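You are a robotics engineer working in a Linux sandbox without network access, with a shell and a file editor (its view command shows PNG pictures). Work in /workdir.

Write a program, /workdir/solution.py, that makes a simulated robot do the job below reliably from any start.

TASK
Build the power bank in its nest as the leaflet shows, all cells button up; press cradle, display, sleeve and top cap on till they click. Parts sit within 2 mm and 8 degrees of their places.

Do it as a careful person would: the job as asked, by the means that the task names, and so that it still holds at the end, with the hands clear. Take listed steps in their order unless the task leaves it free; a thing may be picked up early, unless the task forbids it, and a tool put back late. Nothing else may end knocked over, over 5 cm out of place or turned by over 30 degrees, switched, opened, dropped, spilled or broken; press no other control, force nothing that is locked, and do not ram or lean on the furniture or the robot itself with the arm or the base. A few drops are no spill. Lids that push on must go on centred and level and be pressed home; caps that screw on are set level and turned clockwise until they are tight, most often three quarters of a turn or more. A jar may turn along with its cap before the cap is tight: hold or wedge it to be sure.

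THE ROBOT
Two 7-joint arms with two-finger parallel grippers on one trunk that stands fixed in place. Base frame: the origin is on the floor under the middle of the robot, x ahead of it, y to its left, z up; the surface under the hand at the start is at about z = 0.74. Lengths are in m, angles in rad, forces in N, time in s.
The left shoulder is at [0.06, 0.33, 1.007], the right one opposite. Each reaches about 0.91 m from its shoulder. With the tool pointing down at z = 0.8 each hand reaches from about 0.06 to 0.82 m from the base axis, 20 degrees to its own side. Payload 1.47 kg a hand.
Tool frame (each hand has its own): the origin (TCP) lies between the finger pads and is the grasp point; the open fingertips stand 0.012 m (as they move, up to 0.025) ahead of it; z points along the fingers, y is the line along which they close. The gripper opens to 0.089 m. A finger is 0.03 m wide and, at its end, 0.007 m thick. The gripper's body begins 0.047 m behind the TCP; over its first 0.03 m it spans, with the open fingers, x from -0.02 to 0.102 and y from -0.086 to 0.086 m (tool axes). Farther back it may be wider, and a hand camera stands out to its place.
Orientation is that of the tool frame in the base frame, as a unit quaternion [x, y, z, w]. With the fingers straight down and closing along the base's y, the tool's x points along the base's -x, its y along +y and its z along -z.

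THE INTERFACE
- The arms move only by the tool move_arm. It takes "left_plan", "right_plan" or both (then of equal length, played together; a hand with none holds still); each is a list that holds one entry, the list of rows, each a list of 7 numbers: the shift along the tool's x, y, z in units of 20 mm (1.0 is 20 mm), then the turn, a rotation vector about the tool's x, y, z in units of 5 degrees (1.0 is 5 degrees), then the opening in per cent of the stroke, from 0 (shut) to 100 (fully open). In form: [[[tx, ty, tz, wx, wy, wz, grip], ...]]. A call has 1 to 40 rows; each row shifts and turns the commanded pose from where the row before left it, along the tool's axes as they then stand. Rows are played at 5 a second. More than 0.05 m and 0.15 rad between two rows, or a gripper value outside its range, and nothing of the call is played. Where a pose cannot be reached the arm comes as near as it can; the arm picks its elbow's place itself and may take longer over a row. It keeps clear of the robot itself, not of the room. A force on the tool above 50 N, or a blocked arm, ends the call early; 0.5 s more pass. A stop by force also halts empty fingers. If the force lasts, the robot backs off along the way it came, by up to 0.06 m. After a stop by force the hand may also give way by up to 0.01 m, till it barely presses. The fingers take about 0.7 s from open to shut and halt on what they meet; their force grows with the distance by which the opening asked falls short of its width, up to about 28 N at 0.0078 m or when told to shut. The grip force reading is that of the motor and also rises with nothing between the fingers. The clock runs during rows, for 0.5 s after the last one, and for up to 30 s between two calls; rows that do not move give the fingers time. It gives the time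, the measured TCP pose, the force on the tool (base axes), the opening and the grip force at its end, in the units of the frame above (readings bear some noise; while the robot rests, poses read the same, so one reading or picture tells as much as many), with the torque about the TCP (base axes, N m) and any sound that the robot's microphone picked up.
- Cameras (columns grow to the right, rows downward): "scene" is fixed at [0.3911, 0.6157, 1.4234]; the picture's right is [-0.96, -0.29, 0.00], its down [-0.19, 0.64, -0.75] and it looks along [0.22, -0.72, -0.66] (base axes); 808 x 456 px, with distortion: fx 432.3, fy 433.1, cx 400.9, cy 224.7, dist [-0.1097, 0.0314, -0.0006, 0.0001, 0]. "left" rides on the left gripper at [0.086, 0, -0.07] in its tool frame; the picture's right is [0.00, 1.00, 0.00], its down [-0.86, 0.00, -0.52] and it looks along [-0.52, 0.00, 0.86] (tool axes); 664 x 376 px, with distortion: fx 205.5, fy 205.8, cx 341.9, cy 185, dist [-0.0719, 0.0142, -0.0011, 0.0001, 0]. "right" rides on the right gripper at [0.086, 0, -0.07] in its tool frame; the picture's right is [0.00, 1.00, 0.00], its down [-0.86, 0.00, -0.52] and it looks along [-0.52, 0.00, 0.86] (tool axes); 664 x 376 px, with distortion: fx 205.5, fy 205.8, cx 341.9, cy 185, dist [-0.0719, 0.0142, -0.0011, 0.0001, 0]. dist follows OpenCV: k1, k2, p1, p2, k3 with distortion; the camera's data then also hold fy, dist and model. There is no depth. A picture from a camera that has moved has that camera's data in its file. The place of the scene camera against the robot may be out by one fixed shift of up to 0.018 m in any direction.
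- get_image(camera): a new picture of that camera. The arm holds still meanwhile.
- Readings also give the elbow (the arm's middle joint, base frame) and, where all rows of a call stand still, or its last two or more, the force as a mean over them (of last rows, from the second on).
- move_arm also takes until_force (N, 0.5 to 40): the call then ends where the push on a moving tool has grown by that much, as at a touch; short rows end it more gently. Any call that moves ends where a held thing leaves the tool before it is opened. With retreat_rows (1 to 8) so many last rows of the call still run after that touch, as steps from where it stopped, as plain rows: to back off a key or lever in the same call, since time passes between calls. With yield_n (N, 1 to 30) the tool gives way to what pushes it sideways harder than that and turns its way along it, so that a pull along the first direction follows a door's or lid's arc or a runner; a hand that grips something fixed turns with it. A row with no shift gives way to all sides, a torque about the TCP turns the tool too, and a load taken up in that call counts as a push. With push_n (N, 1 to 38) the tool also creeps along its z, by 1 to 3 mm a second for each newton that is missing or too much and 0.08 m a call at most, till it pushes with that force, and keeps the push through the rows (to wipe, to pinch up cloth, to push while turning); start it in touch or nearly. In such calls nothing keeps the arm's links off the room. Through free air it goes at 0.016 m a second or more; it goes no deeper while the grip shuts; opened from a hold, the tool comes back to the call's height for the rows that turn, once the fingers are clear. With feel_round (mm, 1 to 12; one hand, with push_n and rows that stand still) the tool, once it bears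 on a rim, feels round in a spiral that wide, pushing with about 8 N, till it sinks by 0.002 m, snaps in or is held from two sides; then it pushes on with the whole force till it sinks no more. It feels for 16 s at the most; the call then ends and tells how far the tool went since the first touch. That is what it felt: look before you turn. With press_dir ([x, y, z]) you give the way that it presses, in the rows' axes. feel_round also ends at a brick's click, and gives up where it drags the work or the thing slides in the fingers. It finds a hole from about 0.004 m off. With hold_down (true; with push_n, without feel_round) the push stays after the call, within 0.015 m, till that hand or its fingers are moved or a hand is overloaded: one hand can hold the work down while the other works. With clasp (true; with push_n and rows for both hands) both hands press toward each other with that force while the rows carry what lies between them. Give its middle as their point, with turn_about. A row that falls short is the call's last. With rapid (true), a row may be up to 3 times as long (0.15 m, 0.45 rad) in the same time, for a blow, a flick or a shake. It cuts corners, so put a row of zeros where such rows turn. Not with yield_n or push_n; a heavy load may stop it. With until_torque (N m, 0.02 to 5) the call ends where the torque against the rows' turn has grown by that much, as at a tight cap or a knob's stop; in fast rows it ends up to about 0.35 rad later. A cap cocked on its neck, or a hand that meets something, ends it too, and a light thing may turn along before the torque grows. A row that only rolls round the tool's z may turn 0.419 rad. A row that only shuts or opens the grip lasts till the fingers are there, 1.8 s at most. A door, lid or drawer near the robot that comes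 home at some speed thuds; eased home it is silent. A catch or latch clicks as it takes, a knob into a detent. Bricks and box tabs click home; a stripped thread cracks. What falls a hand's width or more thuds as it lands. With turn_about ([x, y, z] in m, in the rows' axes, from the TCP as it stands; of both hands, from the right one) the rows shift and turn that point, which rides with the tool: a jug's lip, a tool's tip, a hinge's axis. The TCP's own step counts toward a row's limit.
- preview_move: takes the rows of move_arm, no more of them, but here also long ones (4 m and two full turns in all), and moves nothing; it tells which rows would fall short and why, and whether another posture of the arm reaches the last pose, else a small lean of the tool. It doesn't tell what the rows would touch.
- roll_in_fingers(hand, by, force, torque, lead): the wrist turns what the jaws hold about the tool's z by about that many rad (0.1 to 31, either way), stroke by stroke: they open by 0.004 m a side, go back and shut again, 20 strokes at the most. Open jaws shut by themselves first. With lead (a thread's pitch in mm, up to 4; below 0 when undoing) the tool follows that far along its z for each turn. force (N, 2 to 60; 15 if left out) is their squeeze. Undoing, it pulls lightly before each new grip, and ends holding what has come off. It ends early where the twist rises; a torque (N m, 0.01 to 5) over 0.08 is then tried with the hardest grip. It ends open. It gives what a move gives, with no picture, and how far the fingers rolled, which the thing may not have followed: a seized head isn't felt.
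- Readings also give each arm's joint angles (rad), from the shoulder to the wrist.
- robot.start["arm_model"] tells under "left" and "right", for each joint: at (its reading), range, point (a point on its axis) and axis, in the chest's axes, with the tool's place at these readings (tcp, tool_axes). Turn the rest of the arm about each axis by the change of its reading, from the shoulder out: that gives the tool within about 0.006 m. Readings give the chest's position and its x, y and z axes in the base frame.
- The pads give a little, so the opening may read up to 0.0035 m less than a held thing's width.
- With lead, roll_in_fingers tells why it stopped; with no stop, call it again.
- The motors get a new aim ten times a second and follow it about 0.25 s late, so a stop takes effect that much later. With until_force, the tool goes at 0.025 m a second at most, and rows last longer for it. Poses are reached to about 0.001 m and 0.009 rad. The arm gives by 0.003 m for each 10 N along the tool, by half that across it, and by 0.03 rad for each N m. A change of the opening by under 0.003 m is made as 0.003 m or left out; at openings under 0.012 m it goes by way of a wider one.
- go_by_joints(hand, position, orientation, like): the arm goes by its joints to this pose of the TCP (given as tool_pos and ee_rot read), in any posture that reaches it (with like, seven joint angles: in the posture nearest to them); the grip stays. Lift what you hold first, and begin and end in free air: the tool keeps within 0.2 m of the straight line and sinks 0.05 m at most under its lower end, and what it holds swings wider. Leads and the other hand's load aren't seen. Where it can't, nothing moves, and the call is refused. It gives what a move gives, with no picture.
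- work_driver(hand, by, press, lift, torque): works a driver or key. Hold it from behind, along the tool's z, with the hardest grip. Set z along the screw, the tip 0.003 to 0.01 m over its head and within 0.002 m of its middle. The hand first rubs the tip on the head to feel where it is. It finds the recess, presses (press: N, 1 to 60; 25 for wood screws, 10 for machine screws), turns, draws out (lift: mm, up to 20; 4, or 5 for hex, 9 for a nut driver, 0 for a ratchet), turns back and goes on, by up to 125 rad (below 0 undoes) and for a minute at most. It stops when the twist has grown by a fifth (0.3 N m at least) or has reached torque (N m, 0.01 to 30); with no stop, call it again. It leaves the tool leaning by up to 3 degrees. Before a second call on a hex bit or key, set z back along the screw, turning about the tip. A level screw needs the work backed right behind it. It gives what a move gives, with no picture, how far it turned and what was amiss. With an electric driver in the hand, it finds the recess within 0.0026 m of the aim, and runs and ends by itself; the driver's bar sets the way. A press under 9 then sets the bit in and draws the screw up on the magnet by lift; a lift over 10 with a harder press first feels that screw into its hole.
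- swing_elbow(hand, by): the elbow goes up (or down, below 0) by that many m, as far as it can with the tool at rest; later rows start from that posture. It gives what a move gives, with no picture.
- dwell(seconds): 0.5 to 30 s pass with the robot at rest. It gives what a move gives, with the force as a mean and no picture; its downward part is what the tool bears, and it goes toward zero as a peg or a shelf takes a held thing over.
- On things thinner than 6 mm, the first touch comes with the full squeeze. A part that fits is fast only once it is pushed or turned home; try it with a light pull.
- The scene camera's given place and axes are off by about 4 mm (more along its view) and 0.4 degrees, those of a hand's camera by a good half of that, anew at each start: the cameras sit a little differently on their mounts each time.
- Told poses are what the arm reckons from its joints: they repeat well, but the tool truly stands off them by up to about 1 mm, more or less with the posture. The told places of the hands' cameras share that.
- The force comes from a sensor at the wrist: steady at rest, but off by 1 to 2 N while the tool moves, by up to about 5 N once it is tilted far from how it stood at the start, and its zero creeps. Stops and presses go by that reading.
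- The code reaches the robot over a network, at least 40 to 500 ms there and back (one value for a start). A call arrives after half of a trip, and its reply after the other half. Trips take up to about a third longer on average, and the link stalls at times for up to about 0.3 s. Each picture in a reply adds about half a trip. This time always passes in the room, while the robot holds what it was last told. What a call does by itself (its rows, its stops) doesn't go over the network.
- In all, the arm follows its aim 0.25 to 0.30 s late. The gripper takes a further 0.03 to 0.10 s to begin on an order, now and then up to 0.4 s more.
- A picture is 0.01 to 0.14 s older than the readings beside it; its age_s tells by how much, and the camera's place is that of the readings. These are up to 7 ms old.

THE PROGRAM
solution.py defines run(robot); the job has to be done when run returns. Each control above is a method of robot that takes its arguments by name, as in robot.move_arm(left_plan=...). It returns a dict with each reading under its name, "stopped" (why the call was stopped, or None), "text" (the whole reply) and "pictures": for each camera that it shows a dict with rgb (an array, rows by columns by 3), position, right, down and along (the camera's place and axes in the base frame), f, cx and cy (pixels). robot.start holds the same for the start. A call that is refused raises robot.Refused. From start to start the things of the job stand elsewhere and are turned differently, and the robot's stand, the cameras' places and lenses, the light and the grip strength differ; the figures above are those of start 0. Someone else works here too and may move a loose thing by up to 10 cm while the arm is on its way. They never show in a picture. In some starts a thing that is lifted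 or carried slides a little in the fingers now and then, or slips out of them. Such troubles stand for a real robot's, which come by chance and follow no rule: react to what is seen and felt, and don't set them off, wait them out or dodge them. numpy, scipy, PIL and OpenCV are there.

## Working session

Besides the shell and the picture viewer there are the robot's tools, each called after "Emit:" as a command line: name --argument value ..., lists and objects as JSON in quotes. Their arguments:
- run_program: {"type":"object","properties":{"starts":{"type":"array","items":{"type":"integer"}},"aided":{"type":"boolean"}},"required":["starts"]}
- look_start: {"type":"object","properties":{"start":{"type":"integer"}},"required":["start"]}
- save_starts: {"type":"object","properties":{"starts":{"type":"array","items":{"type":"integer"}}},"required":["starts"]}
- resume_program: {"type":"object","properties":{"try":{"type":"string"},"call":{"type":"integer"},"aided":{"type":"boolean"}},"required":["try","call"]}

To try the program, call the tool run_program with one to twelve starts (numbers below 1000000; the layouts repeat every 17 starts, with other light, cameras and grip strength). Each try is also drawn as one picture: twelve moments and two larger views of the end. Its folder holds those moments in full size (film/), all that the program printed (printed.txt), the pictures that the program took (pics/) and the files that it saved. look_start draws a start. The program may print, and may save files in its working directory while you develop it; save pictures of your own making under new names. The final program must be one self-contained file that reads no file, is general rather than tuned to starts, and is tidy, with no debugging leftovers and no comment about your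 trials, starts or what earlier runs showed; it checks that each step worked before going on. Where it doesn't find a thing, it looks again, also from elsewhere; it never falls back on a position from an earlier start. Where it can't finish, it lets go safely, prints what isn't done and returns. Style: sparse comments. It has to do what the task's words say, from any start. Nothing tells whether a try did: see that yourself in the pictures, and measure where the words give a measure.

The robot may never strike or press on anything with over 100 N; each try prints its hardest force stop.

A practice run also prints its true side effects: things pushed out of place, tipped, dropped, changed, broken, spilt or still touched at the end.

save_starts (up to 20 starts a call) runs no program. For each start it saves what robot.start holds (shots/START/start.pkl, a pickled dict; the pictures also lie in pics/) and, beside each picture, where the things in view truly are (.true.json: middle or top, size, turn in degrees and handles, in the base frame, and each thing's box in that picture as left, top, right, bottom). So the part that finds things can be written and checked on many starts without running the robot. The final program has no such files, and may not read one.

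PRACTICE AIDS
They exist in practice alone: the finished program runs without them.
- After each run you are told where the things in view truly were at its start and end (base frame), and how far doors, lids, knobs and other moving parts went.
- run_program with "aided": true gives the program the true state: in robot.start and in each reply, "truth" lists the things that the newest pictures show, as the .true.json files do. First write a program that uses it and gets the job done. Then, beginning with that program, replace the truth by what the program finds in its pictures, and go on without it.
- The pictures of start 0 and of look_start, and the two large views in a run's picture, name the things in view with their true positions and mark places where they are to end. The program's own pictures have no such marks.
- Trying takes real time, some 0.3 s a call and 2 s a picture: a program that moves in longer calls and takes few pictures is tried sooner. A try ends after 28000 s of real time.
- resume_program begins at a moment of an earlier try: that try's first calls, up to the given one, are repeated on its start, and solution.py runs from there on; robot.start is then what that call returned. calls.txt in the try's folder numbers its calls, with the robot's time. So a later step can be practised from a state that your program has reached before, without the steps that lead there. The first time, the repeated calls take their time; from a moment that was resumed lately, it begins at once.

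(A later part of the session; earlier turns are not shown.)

```bash
cd /workdir; wc -l src/*.py dev/*; cat src/a_core.py src/b_mesh.py
```

```text
     88 src/a_core.py
     80 src/b_mesh.py
    131 src/c_parts.py
    221 src/d_vision.py
    127 src/e_arm.py
    226 src/f_find.py
    165 src/g_plan.py
    284 src/h_build.py
      0 dev/__pycache__
     15 dev/an1.py
     16 dev/an2.py
     34 dev/an3.py
      6 dev/an4.py
     30 dev/an5.py
     36 dev/arm0.py
     59 dev/base0.py
      6 dev/bench0.pkl
      5 dev/bench1.pkl
      3 dev/bench10.pkl
      6 dev/bench11.pkl
      4 dev/bench12.pkl
      4 dev/bench13.pkl
      3 dev/bench14.pkl
      7 dev/bench15.pkl
      7 dev/bench16.pkl
      2 dev/bench2.pkl
      2 dev/bench3.pkl
      6 dev/bench4.pkl
      6 dev/bench5.pkl
      3 dev/bench6.pkl
     11 dev/bench7.pkl
      5 dev/bench8.pkl
      3 dev/bench9.pkl
     36 dev/cal1.py
     15 dev/cal2.py
     15 dev/cal3.py
     15 dev/cal4.py
     12 dev/calls.py
     28 dev/col1.py
     22 dev/det.py
     18 dev/geo.py
     39 dev/hdr.py
      1 dev/last.sh
     18 dev/leaf.py
      2 dev/lg.sh
     90 dev/lib.py
     14 dev/mk.sh
     15 dev/obs.py
     82 dev/param_parts.py
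     25 dev/plan1.py
     20 dev/rec.py
      8 dev/show.py
     13 dev/slips.py
     10 dev/st.py
      6 dev/sub.py
      8 dev/truth.py
     51 dev/tune2.py
   2164 total
"""Builds the power bank in its nest: plate, cradle, cells, spacer, bars, board, display, button, sleeve, cap."""
import collections
import functools
import itertools

import cv2
import numpy as np
from numpy.linalg import inv
from scipy import fft
from scipy.optimize import least_squares
from scipy.spatial import cKDTree
from scipy.spatial.transform import Rotation

MM = 1e-3
UP = np.array([0.0, 0.0, 1.0])
STROKE = 0.0888
MAT, STAND = 0.006, 0.008


class Trouble(Exception):
    """A step did not work out."""


# ---------------------------------------------------------------- geometry

def unit(v):
    return np.asarray(v, float) / np.linalg.norm(v)


def norm(v):
    return float(np.linalg.norm(v))


def pose(p=(0, 0, 0), R=None):
    T = np.eye(4)
    T[:3, 3] = p
    if R is not None:
        T[:3, :3] = R
    return T


def shift(x=0.0, y=0.0, z=0.0):
    return pose((x, y, z))


def spin(axis, degrees):
    return pose(R=Rotation.from_euler(axis, degrees, degrees=True).as_matrix())


def twist(v):
    return pose(v[:3], Rotation.from_rotvec(v[3:]).as_matrix())


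def apply(T, points):
    return np.asarray(points, float) @ T[:3, :3].T + T[:3, 3]


def rotvec(T):
    return Rotation.from_matrix(T[:3, :3]).as_rotvec()


def yaw_of(T):
    return np.degrees(np.arctan2(T[1, 0], T[0, 0]))


def tilt_of(T):
    return np.degrees(np.arccos(np.clip(T[2, 2], -1, 1)))


def wrap(degrees, period=360.0):
    return (degrees + period / 2) % period - period / 2


def levelled(T, limit=2.5):
    """T with the axis that is within `limit` degrees of the vertical made vertical."""
    axis = T[:3, np.abs(T[2, :3]).argmax()]
    turn = np.cross(axis * np.sign(axis[2]), UP)
    return pose(T[:3, 3], Rotation.from_rotvec(turn).as_matrix() @ T[:3, :3]) if norm(turn) < np.radians(limit) else T


def downward(p, yaw=0.0, pitch=0.0):
    """Tool pose with the fingers down; pitch swings them away from the camera's side."""
    return pose(p) @ spin('z', yaw) @ spin('y', 180 - pitch)


def tip_ahead(opening):
    """How far the fingertips stand ahead of the TCP."""
    return np.sqrt(0.055 ** 2 - (0.0355 - (STROKE - opening) / 2) ** 2) - 0.030


# ---------------------------------------------------------------- shapes
# A face is (four corners in mm, anticlockwise from outside, name of its shade).

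def flat(x0, x1, y0, y1, z, shade):
    (x0, x1), (y0, y1) = sorted((x0, x1)), sorted((y0, y1))
    return [([(x0, y0, z), (x1, y0, z), (x1, y1, z), (x0, y1, z)], shade)]


def walls(outline, z0, z1, shade, facets=4):
    faces = []
    for a, b in zip(outline, outline[1:] + outline[:1]):
        facing = int(np.round(np.arctan2(b[1] - a[1], b[0] - a[0]) / (2 * np.pi) * facets + 1e-3)) % facets
        faces.append(([(*a, z0), (*b, z0), (*b, z1), (*a, z1)], f'{shade}:{facing}'))
    return faces


def lid(outline, z, shade):
    n = len(outline)
    return [([(*outline[k], z) for k in (i, i + 1, n - 2 - i, n - 1 - i)], shade) for i in range(n // 2 - 1)]


def band(outer, z0, inner, z1, shade):
    return [([(*outer[i - 1], z0), (*outer[i], z0), (*inner[i], z1), (*inner[i - 1], z1)], shade)
            for i in range(len(outer))]


def oblong(x, y, half_x, half_y):
    return [(x - half_x, y - half_y), (x + half_x, y - half_y), (x + half_x, y + half_y), (x - half_x, y + half_y)]


def circle(x, y, radius, n=16):
    radius = radius * (1 + (np.pi / n) ** 2 / 3)
    return [(x + radius * np.cos(a), y + radius * np.sin(a)) for a in np.arange(n) * 2 * np.pi / n]


def prism(outline, z0, z1, shade, side=None, facets=4):
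    return (lid(outline, z1, shade) + walls(outline, z0, z1, side or shade, facets)
            + lid(outline[::-1], z0, (side or shade) + ':under'))


def block(x0, x1, y0, y1, z0, z1, shade, side=None):
    return prism(oblong((x0 + x1) / 2, (y0 + y1) / 2, abs(x1 - x0) / 2, abs(y1 - y0) / 2), z0, z1, shade, side)


def pierced(half_x, half_y, holes, z, shade):
    """A level face with oblong holes (x, y, half_x, half_y)."""
    cuts = sorted({-half_x, half_x, *(round(h[0] + s * h[2], 3) for h in holes for s in (-1, 1))})
    faces = []
    for x0, x1 in zip(cuts, cuts[1:]):
        ends = sorted([-half_y, half_y] + [h[1] + s * h[3] for h in holes for s in (-1, 1)
                                           if abs((x0 + x1) / 2 - h[0]) < h[2]])
        for y0, y1 in zip(ends[::2], ends[1::2]):
            faces += flat(x0, x1, y0, y1, z, shade)
    return faces


def grille(half_x, half_y, holes, z0, z1, shade, inner, side=None, x=0.0):
    faces = pierced(half_x, half_y, holes, z1, shade)
    faces += [(corners[::-1], name) for corners, name in pierced(half_x, half_y, holes, z0, shade + ':under')]
    faces += walls(oblong(0, 0, half_x, half_y), z0, z1, side or shade)
    for hole in holes:
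        faces += walls(oblong(*hole)[::-1], z0, z1, inner)
    return moved(faces, x=x)


def moved(faces, x=0.0, y=0.0, z=0.0):
    return [(np.add(corners, (x, y, z)), shade) for corners, shade in faces]


class Shape:
    def __init__(self, faces):
        self.faces = faces
        self.shades = sorted({shade for _, shade in faces})
        self.quads = np.array([corners for corners, _ in faces], float) * MM
        self.group = np.array([self.shades.index(shade) for _, shade in faces])
        self.low, self.high = self.quads.min((0, 1)), self.quads.max((0, 1))
        self.middle = (self.low + self.high) / 2
        self.corners = np.array(list(itertools.product(*zip(self.low, self.high))))wc: dev/__pycache__: Is a directory
```

```bash
cd /workdir; cat src/c_parts.py
```

```text
PIXEL_ORIGIN = -0.5
PITCH = 20.5
def sites(pitch=PITCH):
    return [((i - 1.5) * pitch, (j - 0.5) * pitch) for i in range(4) for j in range(2)]

def plate_faces(L=39.65, W=19.15, t=1.8, r=4.35, h=3.2, hx=20.5, hr=1.7, pitch=20.5):
    faces = prism(oblong(0, 0, L, W), 0, t, 'plate')
    for x, y in sites(pitch):
        faces += prism(circle(x, y, r), t, h, 'pad', facets=1)
    for x in (-hx, hx):
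        faces += lid(circle(x, 0, hr, 10), t + 0.02, 'eye')
    return faces

def cradle_faces(L=41.65, W=21.15, p=9.6, H=27.8, pitch=20.5):
    return grille(L, W, [(x, y, p, p) for x, y in sites(pitch)], 0, H, 'cradle', 'pocket')

def spacer_faces(L=41.48, W=21.16, p=9.69, h1=7.68, h2=10.05, s=5.5, sl=39.86, h3=16.5, H=19.68, bx=39.41, by=18.8, ax=32.74, ay=11.88, px=33.46, py=16.07):
    faces = grille(L, W, [(x, y, p, p) for x, y in sites()], 0, h1, 'rib', 'bay', 'spacer')
    faces += grille(L, W, [(0, y, sl, s) for y in (-PITCH / 2, PITCH / 2)], h1, h2, 'spacer', 'spacer')
    for i, j in itertools.product((-1, 1), repeat=2):
        faces += block(i * bx, i * L, j * ay, j * W, h2, H, 'spacer') + block(i * ax, i * bx, j * by, j * W, h2, H, 'spacer')
        faces += block(i * px, i * bx, j * py, j * by, h2, h3, 'ledge')
    return faces

def bar_faces(L=39.3, W=5.18, t=1.0, l=6.9, w=1.0, H=7.5):
    return prism(oblong(0, 0, L, W), 0, t, 'bar') + prism(oblong(0, 0, l, w), t, H, 'bar')

def board_faces(L=39.01, W=18.38, t=1.69, ux=-26.18, uy=8.05, ul=7.18, uw=3.42, H=11.49, dx=5.94, dl=12.38, dw=7.4, fw=1.15, fh=3.68, bx=28.73, bl=4.86):
    faces = prism(oblong(0, 0, L, W), 0, t, 'border') + flat(-L + 0.5, L - 0.5, -W + 0.5, W - 0.5, t + 0.02, 'board')
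    for y in (-uy, uy):
        faces += prism(oblong(ux, y, ul, uw), t, H, 'port') + lid(oblong(ux, y, ul - 0.5, uw - 0.5), H + 0.02, 'mouth')
    faces += grille(dl + fw, dw + fw, [(0, 0, dl, dw)], t, fh, 'socket', 'socket', x=dx)
    faces += grille(bl + fw, bl + fw, [(0, 0, bl, bl)], t, fh, 'socket', 'socket', x=bx)
    return faces

def display_faces(L=12.0, W=7.0, H=9.8, dx=3.3, y1=2.15, y0=-1.95, r1=2.5, r0=2.8, s=1.5):
    faces = prism(oblong(0, 0, L, W), 0, H, 'screen', 'case')
    for x, (y, r) in itertools.product((-dx, dx), ((y1, r1), (y0, r0))):
        faces += band(circle(x, y, r, 10), H + 0.02, circle(x, y, r - s, 10), H + 0.02, 'digit')
    return faces

def button_faces(r=4.37, H=9.7):
    return prism(circle(0, 0, r), 0, H, 'button', facets=1)

def cell_faces(r=9.2, H=64.0, r1=7.05, r2=4.0, H2=65.0, b=0.7, bz=0.7):
    side, end = circle(0, 0, r, 20), circle(0, 0, r - b, 20)
    return (lid(end[::-1], 0, 'foot') + band(end, 0, side, bz, 'wrap') + band(side, bz, side, H - bz, 'wrap')
            + band(side, H - bz, end, H, 'shoulder') + lid(end, H, 'shoulder') + lid(circle(0, 0, r1, 20), H + 0.02, 'ring')
            + prism(circle(0, 0, r2, 12), H, H2, 'pole', facets=1))

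def cap_faces(L=43.55, W=23.37, z0=3.9, z1=11.3, H=12.85, ux=-26.18, uy=7.84, ul=6.47, uw=2.8, dx=6.2, dl=9.88, dw=4.75, bx=29.2, br=3.58):
    holes = [(ux, -uy, ul, uw), (ux, uy, ul, uw), (dx, 0, dl, dw), (bx, 0, br, br)]
    faces = grille(L, W, holes, z1, H, 'cap', 'window') + walls(oblong(0, 0, L, W), z0, z1, 'cap')
    faces += band(circle(bx, 0, br * 1.5), H, circle(bx, 0, br), H, 'cap') + walls(circle(bx, 0, br)[::-1], z1, H, 'window')
    faces += grille(L - 1.6, W - 1.6, [(0, 0, L - 2.8, W - 2.8)], 0, z1, 'lip', 'lip') + band(oblong(0, 0, L - 1.6, W - 1.6), z0, oblong(0, 0, L, W), z0, 'lip')
    faces += flat(ux - 6.5, ux + 6.5, -2.2, 2.2, H + 0.02, 'print')
    for i, hole in enumerate(holes):
        faces += lid(oblong(*hole), z1, f'view{i}')
    return faces

def base_faces(bl=43.85, bw=23.35, t=3.5, H=9.8, hx=20.5, hr=1.5, hh=14.0):
    faces = prism(oblong(0, 0, bl, bw), t, H, 'base')
    for x in (-hx, hx):
        faces += prism(circle(x, 0, hr, 8), H, hh, 'pin', facets=1)
    return faces

def nest_faces(L=61.55, W=41.7, t=3.5, bl=43.57, bw=23.58, H=9.8, cl=49.9, cw=29.6, ch=8.1, ax=30.3, ay=9.85, g=0.4):
    faces = prism(oblong(0, 0, L, W), 0, t, 'nest') + base_faces(bl, bw, t, H)
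    for i, j in itertools.product((-1, 1), repeat=2):
        faces += block(i * (bl + g), i * cl, j * ay, j * cw, t, ch, 'stop') + block(i * ax, i * (bl + g), j * (bw + g), j * cw, t, ch, 'stop')
    return faces

def sleeve_faces(L=43.9, W=23.4, t=1.2, H=82.0):
    return grille(L, W, [(0, 0, L - t, W - t)], 0, H, 'rim', 'lining', 'sleeve')

def bevelled(x0, x1, half, cut):
    return [(x0, cut - half), (x0 + cut, -half), (x1 - cut, -half), (x1, cut - half), (x1, half - cut), (x1 - cut, half), (x0 + cut, half), (x0, half - cut)]

def finger_faces(w=88.8, gap=0.0, e=-0.9, pw=14.71, pt=1.5, pe=0.3, pl=37.7, fw=16.1, ft=6.9, fl=38.0, kw=7.8, kt=14.03, ke=7.8, c=1.68, kc=3.0):
    tip, y = tip_ahead(w * MM) / MM + e, w / 2 + gap
    faces = []
    for side in (-1, 1):
        for outline, y0, y1 in ((bevelled(tip - pl, tip - pe, pw, c), y, y + pt), (bevelled(tip - fl, tip, fw, c), y + pt, y + ft), (bevelled(tip - 48, tip - ke, kw, kc), y + ft, y + kt)):
            faces += prism(outline, *sorted((side * y0, side * y1)), 'finger')
    return [(np.roll(corners, -1, 1), shade) for corners, shade in faces]

def linkage_faces(w=88.8):
    tip, y = tip_ahead(w * MM) / MM, w / 2
    faces = block(-22, 22, -48, 48, -90, -47, 'body')
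    for side in (-1, 1):
        outline = [(side * a, b) for a, b in ((y + 4, tip - 38), (y + 1, tip - 46), (13, -76), (50, -76), (y + 42, tip - 64), (y + 17, tip - 38))][::side]
        faces += [(np.roll(corners, 1, 1), shade) for corners, shade in prism(outline, -15, 15.5, 'link')]
    return faces

def rack_faces():
    tube = grille(14.8, 14.8, [(0, 0, 10, 10)], 0, 20.1, 'rack', 'well')
    return [face for i in range(4) for j in range(2) for face in moved(tube, (i - 1.5) * 41.5, (j - 0.5) * 45.5)]


UPRIGHT, FLIPPED = [np.eye(4)], [spin('x', 180)]
ON_SIDE, ON_END = [spin('x', 90), spin('x', -90)], [spin('y', 90), spin('y', -90)]


class Kind:
    """A sort of thing. `tone` covers `share` of it from above, its outline is sharpest `level` mm up, `period` is
    the turn that leaves it looking the same and `good` the score that tells it from others."""

    def __init__(self, name, faces, tone, share, level, period, good, rests=(UPRIGHT,), count=1):
        self.name, self.shape, self.tone, self.share = name, Shape(faces), tone, share
        self.level, self.period, self.good, self.rests, self.count = level * MM, period, good, rests, count
        self.size = self.shape.high - self.shape.low


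TUMBLES = (UPRIGHT, ON_SIDE, FLIPPED, ON_END)
NEST = Kind('nest', nest_faces(), 'grey', 0.9, 3.5, 180, 0.6)
RACK = Kind('rack', rack_faces(), 'pink', 0.4, 20, 180, 0.6)
PLATE = Kind('contact plate', plate_faces(), 'pale', 0.7, 7, 180, 0.55)
CRADLE = Kind('cradle', cradle_faces(), 'black', 0.75, 28, 180, 0.5, TUMBLES)
CELL = Kind('cell', cell_faces(), 'teal', 0.9, 9, 0, 0.45, count=8)
SPACER = Kind('spacer', spacer_faces(), 'pale', 0.5, 10, 180, 0.6, TUMBLES)
BAR = Kind('contact bar', bar_faces(), 'warm', 0.8, 7, 180, 0.55, count=2)
BOARD = Kind('charging board', board_faces(), 'blue', 0.7, 7, 360, 0.4)
DISPLAY = Kind('display', display_faces(), 'dim', 0.8, 10, 180, 0.35, TUMBLES)
BUTTON = Kind('button', button_faces(), 'red', 0.6, 8, 0, 0.5, (UPRIGHT, ON_SIDE[:1]))
SLEEVE = Kind('sleeve', sleeve_faces(), 'grey', 0.9, 82, 180, 0.5, (ON_SIDE[:1], UPRIGHT, ON_END[:1]))
CAP = Kind('top cap', cap_faces(), 'dark', 0.8, 13, 360, 0.45, TUMBLES[:3])
LEAFLET = Kind('leaflet', [(apply(spin('y', 28), corners), shade) for corners, shade in block(0, 2, -225, 225, 0, 300, 'page')],
               'pale', 1, 0, 360, 1)
KINDS = (NEST, RACK, CELL, BOARD, BAR, BUTTON, SPACER, PLATE, CRADLE, SLEEVE, CAP, DISPLAY)
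```

```bash
cd /workdir; cat src/d_vision.py src/e_arm.py
```

```text
# ---------------------------------------------------------------- matching shapes to pictures

GAMMA = 2.2
FINE = 3  # rendered samples along a pixel's side
VIVID = (2 * np.eye(3) - 1 / 3).astype(np.float32)  # hue counts twice as much as brightness


def blur(image, sigma):
    return cv2.GaussianBlur(image, (0, 0), sigma).reshape(image.shape)


def grow(mask, pixels):
    return cv2.dilate(mask.astype(np.uint8), cv2.getStructuringElement(cv2.MORPH_ELLIPSE, (2 * pixels + 1,) * 2)) > 0


def rasterize(quads, focal, cx, cy, width, height):
    """Index of the nearest quad (or -1) and its inverse depth per pixel; quads are in the camera's frame."""
    normal = np.cross(quads[:, 2] - quads[:, 0], quads[:, 3] - quads[:, 1])
    offset = (normal * quads[:, 0]).sum(1)
    shown = np.flatnonzero((offset < -1e-13) & (quads[:, :, 2].min(1) > 0.01))
    quads, plane = quads[shown], normal[shown] / offset[shown, None]
    u = quads[..., 0] / quads[..., 2] * focal + cx
    v = quads[..., 1] / quads[..., 2] * focal + cy
    top = np.ceil(v.min(1)).clip(0, height).astype(int)
    count = np.ceil(v.max(1)).clip(0, height).astype(int) - top
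    face = np.repeat(np.arange(len(shown)), count)
    row = np.arange(count.sum()) + np.repeat(top - np.cumsum(count) + count, count)
    u0, v0, u1, v1 = u[face], v[face], np.roll(u, 1, 1)[face], np.roll(v, 1, 1)[face]
    cut = (v0 <= row[:, None]) != (v1 <= row[:, None])
    x = u0 + (row[:, None] - v0) * (u1 - u0) / np.where(cut, v1 - v0, 1)
    left = np.ceil(np.where(cut, x, np.inf).min(1).clip(0, width)).astype(int)
    length = (np.ceil(np.where(cut, x, -np.inf).max(1).clip(0, width)).astype(int) - left).clip(0)
    plane = plane[face] * 2.0 ** 30
    slope = (plane[:, 0] / focal).astype(np.int64) << 16
    first = (plane[:, 0] * (left - cx) / focal + plane[:, 1] * (row - cy) / focal + plane[:, 2]).astype(np.int64)
    start = np.cumsum(length) - length
    run = np.arange(length.sum())
    keys = np.repeat((first << 16) + shown[face] + 1 - slope * start, length) + np.repeat(slope, length) * run
    nearest = np.zeros(width * height, np.int64)
    np.maximum.at(nearest, run + np.repeat(row * width + left - start, length), keys)
    nearest = nearest.reshape(height, width)
    return (nearest & 0xFFFF).astype(np.int32) - 1, nearest.astype(np.float32) * 2.0 ** -46


class Picture:
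    """A hand camera's picture; `frame` is the camera's pose and `hand` the gripper's faces in the room."""

    def __init__(self, data, tool, mount, opening):
        self.light = 255 * (np.asarray(data['rgb'], np.float32) / 255) ** GAMMA
        self.focal = np.array([data['f'], data.get('fy', data['f'])])
        self.centre = np.array([data['cx'], data['cy']]) + PIXEL_ORIGIN
        self.dist = data.get('dist', np.zeros(5))
        self.tool, self.frame, self.opening = tool, tool @ mount, opening
        self.hand = apply(tool, Shape(finger_faces(opening / MM) + linkage_faces(opening / MM)).quads)

    def pixels(self, rays):
        depth = np.maximum(rays[..., 2], 1e-6)
        x, y = rays[..., 0] / depth, rays[..., 1] / depth
        k1, k2, p1, p2, k3 = self.dist
        r2 = np.minimum(x * x + y * y, 20)
        gain = 1 + r2 * (k1 + r2 * (k2 + r2 * k3))
        bent = np.stack([x * gain + 2 * p1 * x * y + p2 * (r2 + 2 * x * x),
                         y * gain + 2 * p2 * x * y + p1 * (r2 + 2 * y * y)], -1)
        return np.where(r2[..., None] < 20, bent * self.focal + self.centre, -9).astype(np.float32)

    def sample(self, rays, image):
        """Colours along these rays of the camera's frame, and which of them lie in the picture."""
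        pixels = self.pixels(rays)
        inside = cv2.remap(np.ones(image.shape[:2], np.uint8), pixels, None, cv2.INTER_NEAREST) > 0
        return cv2.remap(image, pixels, None, cv2.INTER_CUBIC, borderMode=cv2.BORDER_REPLICATE), inside


class Window:
    """An undistorted cut-out of a picture around a shape."""

    def __init__(self, picture, shape, T, zoom=1.0, margin=10, cover=None):
        corners = apply(inv(picture.frame) @ T, shape.corners)
        ahead = unit(corners.mean(0))
        across = unit(np.cross([0.12, 1, 0], ahead))
        self.turn = pose(R=np.array([across, np.cross(ahead, across), ahead]).T)
        self.picture = picture
        self.focal = picture.focal[0] * zoom / max(ahead[2], 0.6)
        corners = corners @ self.turn[:3, :3]
        spots = (corners[:, :2] / np.maximum(corners[:, 2:], 0.01)).clip(-1.2, 1.2) * self.focal
        self.cx, self.cy = margin - spots.min(0)
        self.width, self.height = (np.ptp(spots, axis=0) + 2 * margin + 1).astype(int)
        x, y = np.meshgrid(np.arange(self.width) - self.cx, np.arange(self.height) - self.cy)
        rays = np.dstack([x, y, np.full(x.shape, self.focal)]) @ self.turn[:3, :3].T
        source = picture.light if zoom >= 1 else blur(picture.light, 0.55 * np.sqrt(zoom ** -2 - 1))
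        self.image, self.valid = picture.sample(rays, source)
        self.view = inv(picture.frame @ self.turn)
        self.cover = self.draw(picture.hand if cover is None else np.concatenate([picture.hand, cover]), 1)[1]

    def draw(self, quads, fine):
        return rasterize(apply(self.view, quads), self.focal * fine, (self.cx + 0.5) * fine - 0.5,
                         (self.cy + 0.5) * fine - 0.5, self.width * fine, self.height * fine)

    def render(self, shape, T):
        """Shade of each fine sample (the last is the background), its inverse depth, and the pixels in plain view."""
        index, near = self.draw(apply(T, shape.quads), FINE)
        body = near[FINE // 2::FINE, FINE // 2::FINE]
        body = np.where(body > 0, body, cv2.dilate(np.ascontiguousarray(body), np.ones((13, 13))))
        hidden = self.cover > body * (1 + 1.5 * MM * body)
        return np.r_[shape.group, len(shape.shades)].astype(np.int32)[index], near, self.valid & ~grow(hidden, 2)

    def coverage(self, shade, n):
        cell = (np.arange(self.height * FINE) // FINE)[:, None] * self.width + np.arange(self.width * FINE) // FINE
        share = np.bincount((cell * n + shade).ravel(), minlength=self.width * self.height * n)
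        return share.reshape(self.height, self.width, n).astype(np.float32) / FINE ** 2

    def sensitivity(self, shade, near, paint, M):
        """Change of the rendered colours with each of the six motions of the shape at M."""
        size = self.width * self.height
        change = np.zeros((6, 3, size), np.float32)
        for axis, (dy, dx) in enumerate(((0, 1), (1, 0))):
            y, x = np.nonzero(shade[:shade.shape[0] - dy, :shade.shape[1] - dx] != shade[dy:, dx:])
            keep = np.maximum(shade[y, x], shade[y + dy, x + dx]) < len(paint)
            y, x = y[keep], x[keep]
            row, column = y // FINE, x // FINE
            jump = (paint[shade[y, x], row, column] - paint[shade[y + dy, x + dx], row, column]) / FINE
            close = np.maximum(near[y, x], near[y + dy, x + dx])
            ray = np.c_[(x / FINE - self.cx) / self.focal, (y / FINE - self.cy) / self.focal, np.ones(len(x))]
            pull = (np.eye(3)[axis] - np.outer(ray[:, axis], UP)) * (self.focal * close)[:, None] @ M[:3, :3]
            flow = np.c_[pull, np.cross(apply(inv(M), ray / close[:, None]), pull)]
            for i, c in itertools.product(range(6), range(3)):
                change[i, c] += np.bincount(row * self.width + column, flow[:, i] * jump[:, c], size)
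        return np.ascontiguousarray(change.reshape(18, self.height, self.width).transpose(1, 2, 0))

    def compare(self, shape, T, sheen=True):
        """Paints the shape at T in the colours that suit best; tells how well that fits and how to move it."""
        n = len(shape.shades)
        shade, near, clear = self.render(shape, T)
        share = self.coverage(shade, n + 1)
        body = share[..., n] < 0.5
        used = clear & grow(body, 5)
        area = share[clear][:, :n].sum(0)
        if (body & clear).sum() < 10:
            return None
        image = self.image @ VIVID
        present = np.flatnonzero(share[..., :n].any((0, 1)))
        soft = blur(np.ascontiguousarray(share[..., np.r_[present, n]]), 0.6)
        paint = np.zeros((n + 1, self.height, self.width, 3), np.float32)
        around = (clear & ~grow(body, 2)).astype(np.float32)[..., None] + 1e-4
        paint[n] = blur(image * around, 2.0) / blur(around, 2.0)
        goal = image - soft[..., -1:] * paint[n]
        for k in np.flatnonzero(area[present] > 150) if sheen else ():
            inside = clear & ~grow(share[..., present[k]] < 0.99, 1)
            if inside.sum() > 60:
                gate = inside.astype(np.float32)[..., None]
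                paint[present[k]] = blur((image - image[inside].mean(0)) * gate, 4.0) / (blur(gate, 4.0) + 0.02)
                goal -= soft[..., k:k + 1] * paint[present[k]]
        gate = used.astype(np.float32)[..., None]
        balance = 0.85 * blur(gate, 0.6) / (blur(gate, 2.5) + 1e-4)
        gain = ((blur(self.image.mean(2), 1.5)[used, None].clip(0) + 1.5) / 255) ** (1 / GAMMA - 1) / GAMMA

        def edges(layers):
            layers = layers * gate
            return (blur(layers, 0.6) - balance * blur(layers, 2.5))[used] * gain

        basis, goal = edges(soft[..., :-1]), edges(goal)
        weight, misfit = np.ones((len(goal), 1), np.float32), np.zeros(used.shape, np.float32)
        for _ in range(2):
            gram = basis.T @ (basis * weight) + 0.002 * np.eye(len(present))
            tints = np.linalg.solve(gram, basis.T @ (goal * weight) + 0.002 * image[body & clear].mean(0))
            residual = goal - basis @ tints.astype(np.float32)
            misfit[used] = (residual ** 2).sum(1)
            local = blur(misfit, 2.0)[used]
            weight = (1 / (1 + local / (6 * np.median(local) + 18)))[:, None].astype(np.float32)
        paint[present] += tints[:, None, None].astype(np.float32)
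        change = edges(blur(self.sensitivity(shade, near, paint, self.view @ T), 0.6)).reshape(-1, 6, 3)
        gram = basis.T @ (basis * weight) + 0.002 * np.eye(len(present))
        hessian, gradient = np.zeros((6, 6)), np.zeros(6)
        for c in range(3):
            part = change[..., c] - basis @ np.linalg.solve(gram, basis.T @ (change[..., c] * weight))
            hessian += part.T @ (part * weight)
            gradient += (part * weight).T @ residual[:, c]
        variance = 100 * ((weight * residual ** 2).sum() / weight.sum() + 1)
        colours = np.zeros((n, 3))
        colours[present] = 255 * ((tints @ np.linalg.inv(VIVID)).clip(0) / 255) ** (1 / GAMMA)
        plain = (edges(image - image[used].mean(0)) ** 2).sum(1)
        return dict(colours=colours, area=area, hessian=hessian / variance, gradient=gradient / variance,
                    left=np.sqrt(misfit[used] + 4).sum(), whole=np.sqrt(plain + 4).sum())


class Match:
    """A shape's pose in some pictures, with the share of their edges that it explains."""

    def __init__(self, shape, T, results):
        self.shape, self.T, self.results = shape, T, results
        self.score = 1 - sum(r['left'] for r in results) / sum(r['whole'] for r in results) if results else 0.0
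        self.area = sum(r['area'].sum() for r in results)

    def colour(self, *shades):
        picked = np.array([name in shades or name.split(':')[0] + ':' in shades for name in self.shape.shades])
        area = sum(r['area'][picked].sum() for r in self.results)
        return sum(r['area'][picked] @ r['colours'][picked] for r in self.results) / area if area > 1 else None


def fit(shape, T, pictures, leeway, zooms=(0.5, 1.0), cover=None, rounds=8):
    """Moves the shape from T until it matches the pictures; leeway is in mm and degrees along its own axes."""
    spread = np.maximum(leeway, 1e-4) * np.repeat([MM, np.pi / 180], 3)
    stiffness, start, results = np.diag(spread ** -2.0), T, []
    reach = norm(shape.high - shape.low) / 2
    for zoom in zooms:
        windows = [Window(picture, shape, T, zoom, cover=cover) for picture in pictures]
        before = np.zeros(6)
        for _ in range(rounds):
            results = [r for r in (window.compare(shape, T, zoom >= 1) for window in windows) if r]
            if not results:
                break
            away = inv(start) @ T
            hessian = sum(r['hessian'] for r in results) + stiffness
            step = np.linalg.solve(hessian, sum(r['gradient'] for r in results)
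                                   - stiffness @ np.r_[away[:3, 3], rotvec(away)])
            same_way = step @ hessian @ before > 0.5 * np.sqrt((step @ hessian @ step) * (before @ hessian @ before))
            T, before = T @ twist(step * (1.8 if same_way else 1.0)), step
            if norm(step[:3]) + reach * norm(step[3:]) < 0.04 * MM / zoom ** 3:
                break
    return Match(shape, T, results)


# ---------------------------------------------------------------- one arm

CAMERA = shift(0.086, 0, -0.07) @ spin('y', -31.13) @ spin('z', 90)


class Chain:
    """An arm's kinematics, solved with the elbow straight above the line from shoulder to wrist."""

    def __init__(self, start, hand):
        model = start['arm_model'][hand]
        chest = pose(start['chest position'], np.array(start['chest axes']).T)
        self.zero, self.limits = np.array(model['at']), np.array(model['range'])
        self.points = apply(chest, model['point'])
        self.axes = np.array([unit(chest[:3, :3] @ axis) for axis in model['axis']])
        self.tool = chest @ pose(model['tcp'], np.array(model['tool_axes']).T)
        self.shoulder = self.points[0]

    def forward(self, joints):
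        turns = Rotation.from_rotvec(self.axes * (joints - self.zero)[:, None]).as_matrix()
        T, points, axes = np.eye(4), [], []
        for turn, point, axis in zip(turns, self.points, self.axes):
            points.append(T[:3, :3] @ point + T[:3, 3])
            axes.append(T[:3, :3] @ axis)
            T = T @ pose(point - turn @ point, turn)
        return T @ self.tool, np.array(points), np.array(axes)

    def solve(self, T):
        """Joint angles for this tool pose, or None if it is not comfortably in reach."""
        wrist = T[:3, 3] - 0.247 * T[:3, 2] - self.shoulder
        if not 0.2 < norm(wrist) < 0.725:
            return None
        joints = np.array([np.arctan2(wrist[1], wrist[0]) * np.sign(self.axes[0, 2]), 0.2, 0, 1.9, 0, 1.1, 0])
        now, _, axes = self.forward(joints)
        joints[6] = np.radians(yaw_of(inv(now) @ T)) * np.sign(axes[6] @ now[:3, 2])
        free = [0, 1, 3, 4, 5, 6]
        for _ in range(30):
            now, points, axes = self.forward(joints)
            error = np.r_[T[:3, 3] - now[:3, 3], 0.3 * rotvec(T @ inv(now))]
            if norm(error) < 2e-4:
                joints[6] = wrap(joints[6], 2 * np.pi)
                inside = (joints > self.limits[:, 0] + 0.2).all() and (joints < self.limits[:, 1] - 0.2).all()
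                easy = norm(points[5] - self.shoulder) < 0.640 and abs(joints[4]) < 2.2 and joints[5] > 0.15
                return joints if inside and easy else None
            jacobian = np.vstack([np.cross(axes, now[:3, 3] - points).T, 0.3 * axes.T])[:, free]
            step = jacobian.T @ np.linalg.solve(jacobian @ jacobian.T + 5e-5 * np.eye(6), error)
            joints[free] += step * min(1, 0.5 / np.abs(step).max())
        return None


class Arm:
    def __init__(self, robot, hand):
        self.robot, self.hand = robot, hand
        self.side = 1 if hand == 'left' else -1
        self.chain = Chain(robot.start, hand)
        self.mount = CAMERA.copy()
        self.clicks, self.load, self.held = 0, None, None
        self.read(robot.start)
        self.aim, self.jaws = self.T.copy(), self.opening

    def read(self, reply):
        hand = self.hand
        self.T = pose(reply[hand + '_tool_pos'], Rotation.from_quat(reply[hand + '_ee_rot']).as_matrix())
        self.joints = np.array(reply[hand + '_joint angles'])
        self.force = np.array(reply[hand + '_contact_force'])
        self.opening = reply[hand + '_opening']
        self.stopped, self.text = reply['stopped'] or '', reply['text']
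        self.clicks += sum(self.text.count(sound) for sound in ('click', 'snap'))

    def play(self, poses, jaws=None, **options):
        """One call of move_arm through these poses; keeps track of the pose that the robot aims at."""
        self.jaws = self.jaws if jaws is None else float(np.clip(jaws, 0, STROKE))
        steps = [inv(a) @ b for a, b in zip([self.aim] + poses, poses)]
        rows = [[*(s[:3, 3] / 0.02).tolist(), *(rotvec(s) / np.radians(5)).tolist(), 100 * self.jaws / STROKE]
                for s in steps]
        self.read(self.robot.move_arm(**{self.hand + '_plan': [rows]}, **options))
        way, self.aim = poses[-1][:3, 3] - self.aim[:3, 3], poses[-1].copy()
        lag = inv(self.aim) @ self.T
        if "row's line" in self.stopped and norm(way) > 1e-5 and norm(rotvec(lag)) < 0.02:
            self.aim[:3, 3] += unit(way) * (unit(way) @ (self.T[:3, 3] - self.aim[:3, 3]))
        elif self.stopped or 'push_n' in options or norm(self.force) < 2 and (norm(lag[:3, 3]) > 5 * MM or norm(rotvec(lag)) > 0.03):
            self.aim = self.T.copy()

    def line(self, T, stride=0.03, swing=0.12, start=None):
        start = self.aim if start is None else start
        way, turn = T[:3, 3] - start[:3, 3], rotvec(inv(start) @ T)
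        n = max(1, int(np.ceil(max(norm(way) / stride, norm(turn) / swing))))
        return [pose(way * i / n) @ start @ twist(np.r_[0, 0, 0, turn * i / n]) for i in range(1, n + 1)]

    def move(self, T, jaws=None, stride=0.03, rest=0, **options):
        poses = self.line(T, stride) + [T] * rest
        for i in range(0, len(poses), 40):
            self.play(poses[i:i + 40], jaws, **options)
            if self.stopped:
                break
        return not self.stopped

    def go(self, T, jaws=None):
        if not self.move(T, jaws):
            raise Trouble(f'the {self.hand} arm was stopped: {self.stopped}')

    def settle(self, T):
        """Goes to T and nudges the aim, as the joints move in small steps, till the tool stands over it."""
        self.go(T)
        for nudge in range(5):
            error = (T[:3, 3] - self.T[:3, 3]) * (1, 1, 0)
            if norm(error) < 0.2 * MM:
                break
            self.go(pose(0.6 * error + (0.2 if nudge % 2 else -0.2) * MM * UP) @ self.aim)

    def grip(self, jaws):
        self.play([self.aim] * 2, jaws)

    def by_joints(self, T, joints):
        try:
            self.read(self.robot.go_by_joints(hand=self.hand, position=T[:3, 3].tolist(), like=joints.tolist(),
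                                              orientation=Rotation.from_matrix(T[:3, :3]).as_quat().tolist()))
        except self.robot.Refused:
            return False
        self.aim = T.copy() if norm(T[:3, 3] - self.T[:3, 3]) < 2 * MM and not self.stopped else self.T.copy()
        return not self.stopped

    def look(self):
        data = self.robot.get_image(camera=self.hand)['pictures'][self.hand]
        axes = Rotation.from_matrix(np.array([data['right'], data['down'], data['along']]).T).as_matrix()
        return Picture(data, pose(self.T[:3, 3], axes @ CAMERA[:3, :3].T), self.mount, self.opening)
```

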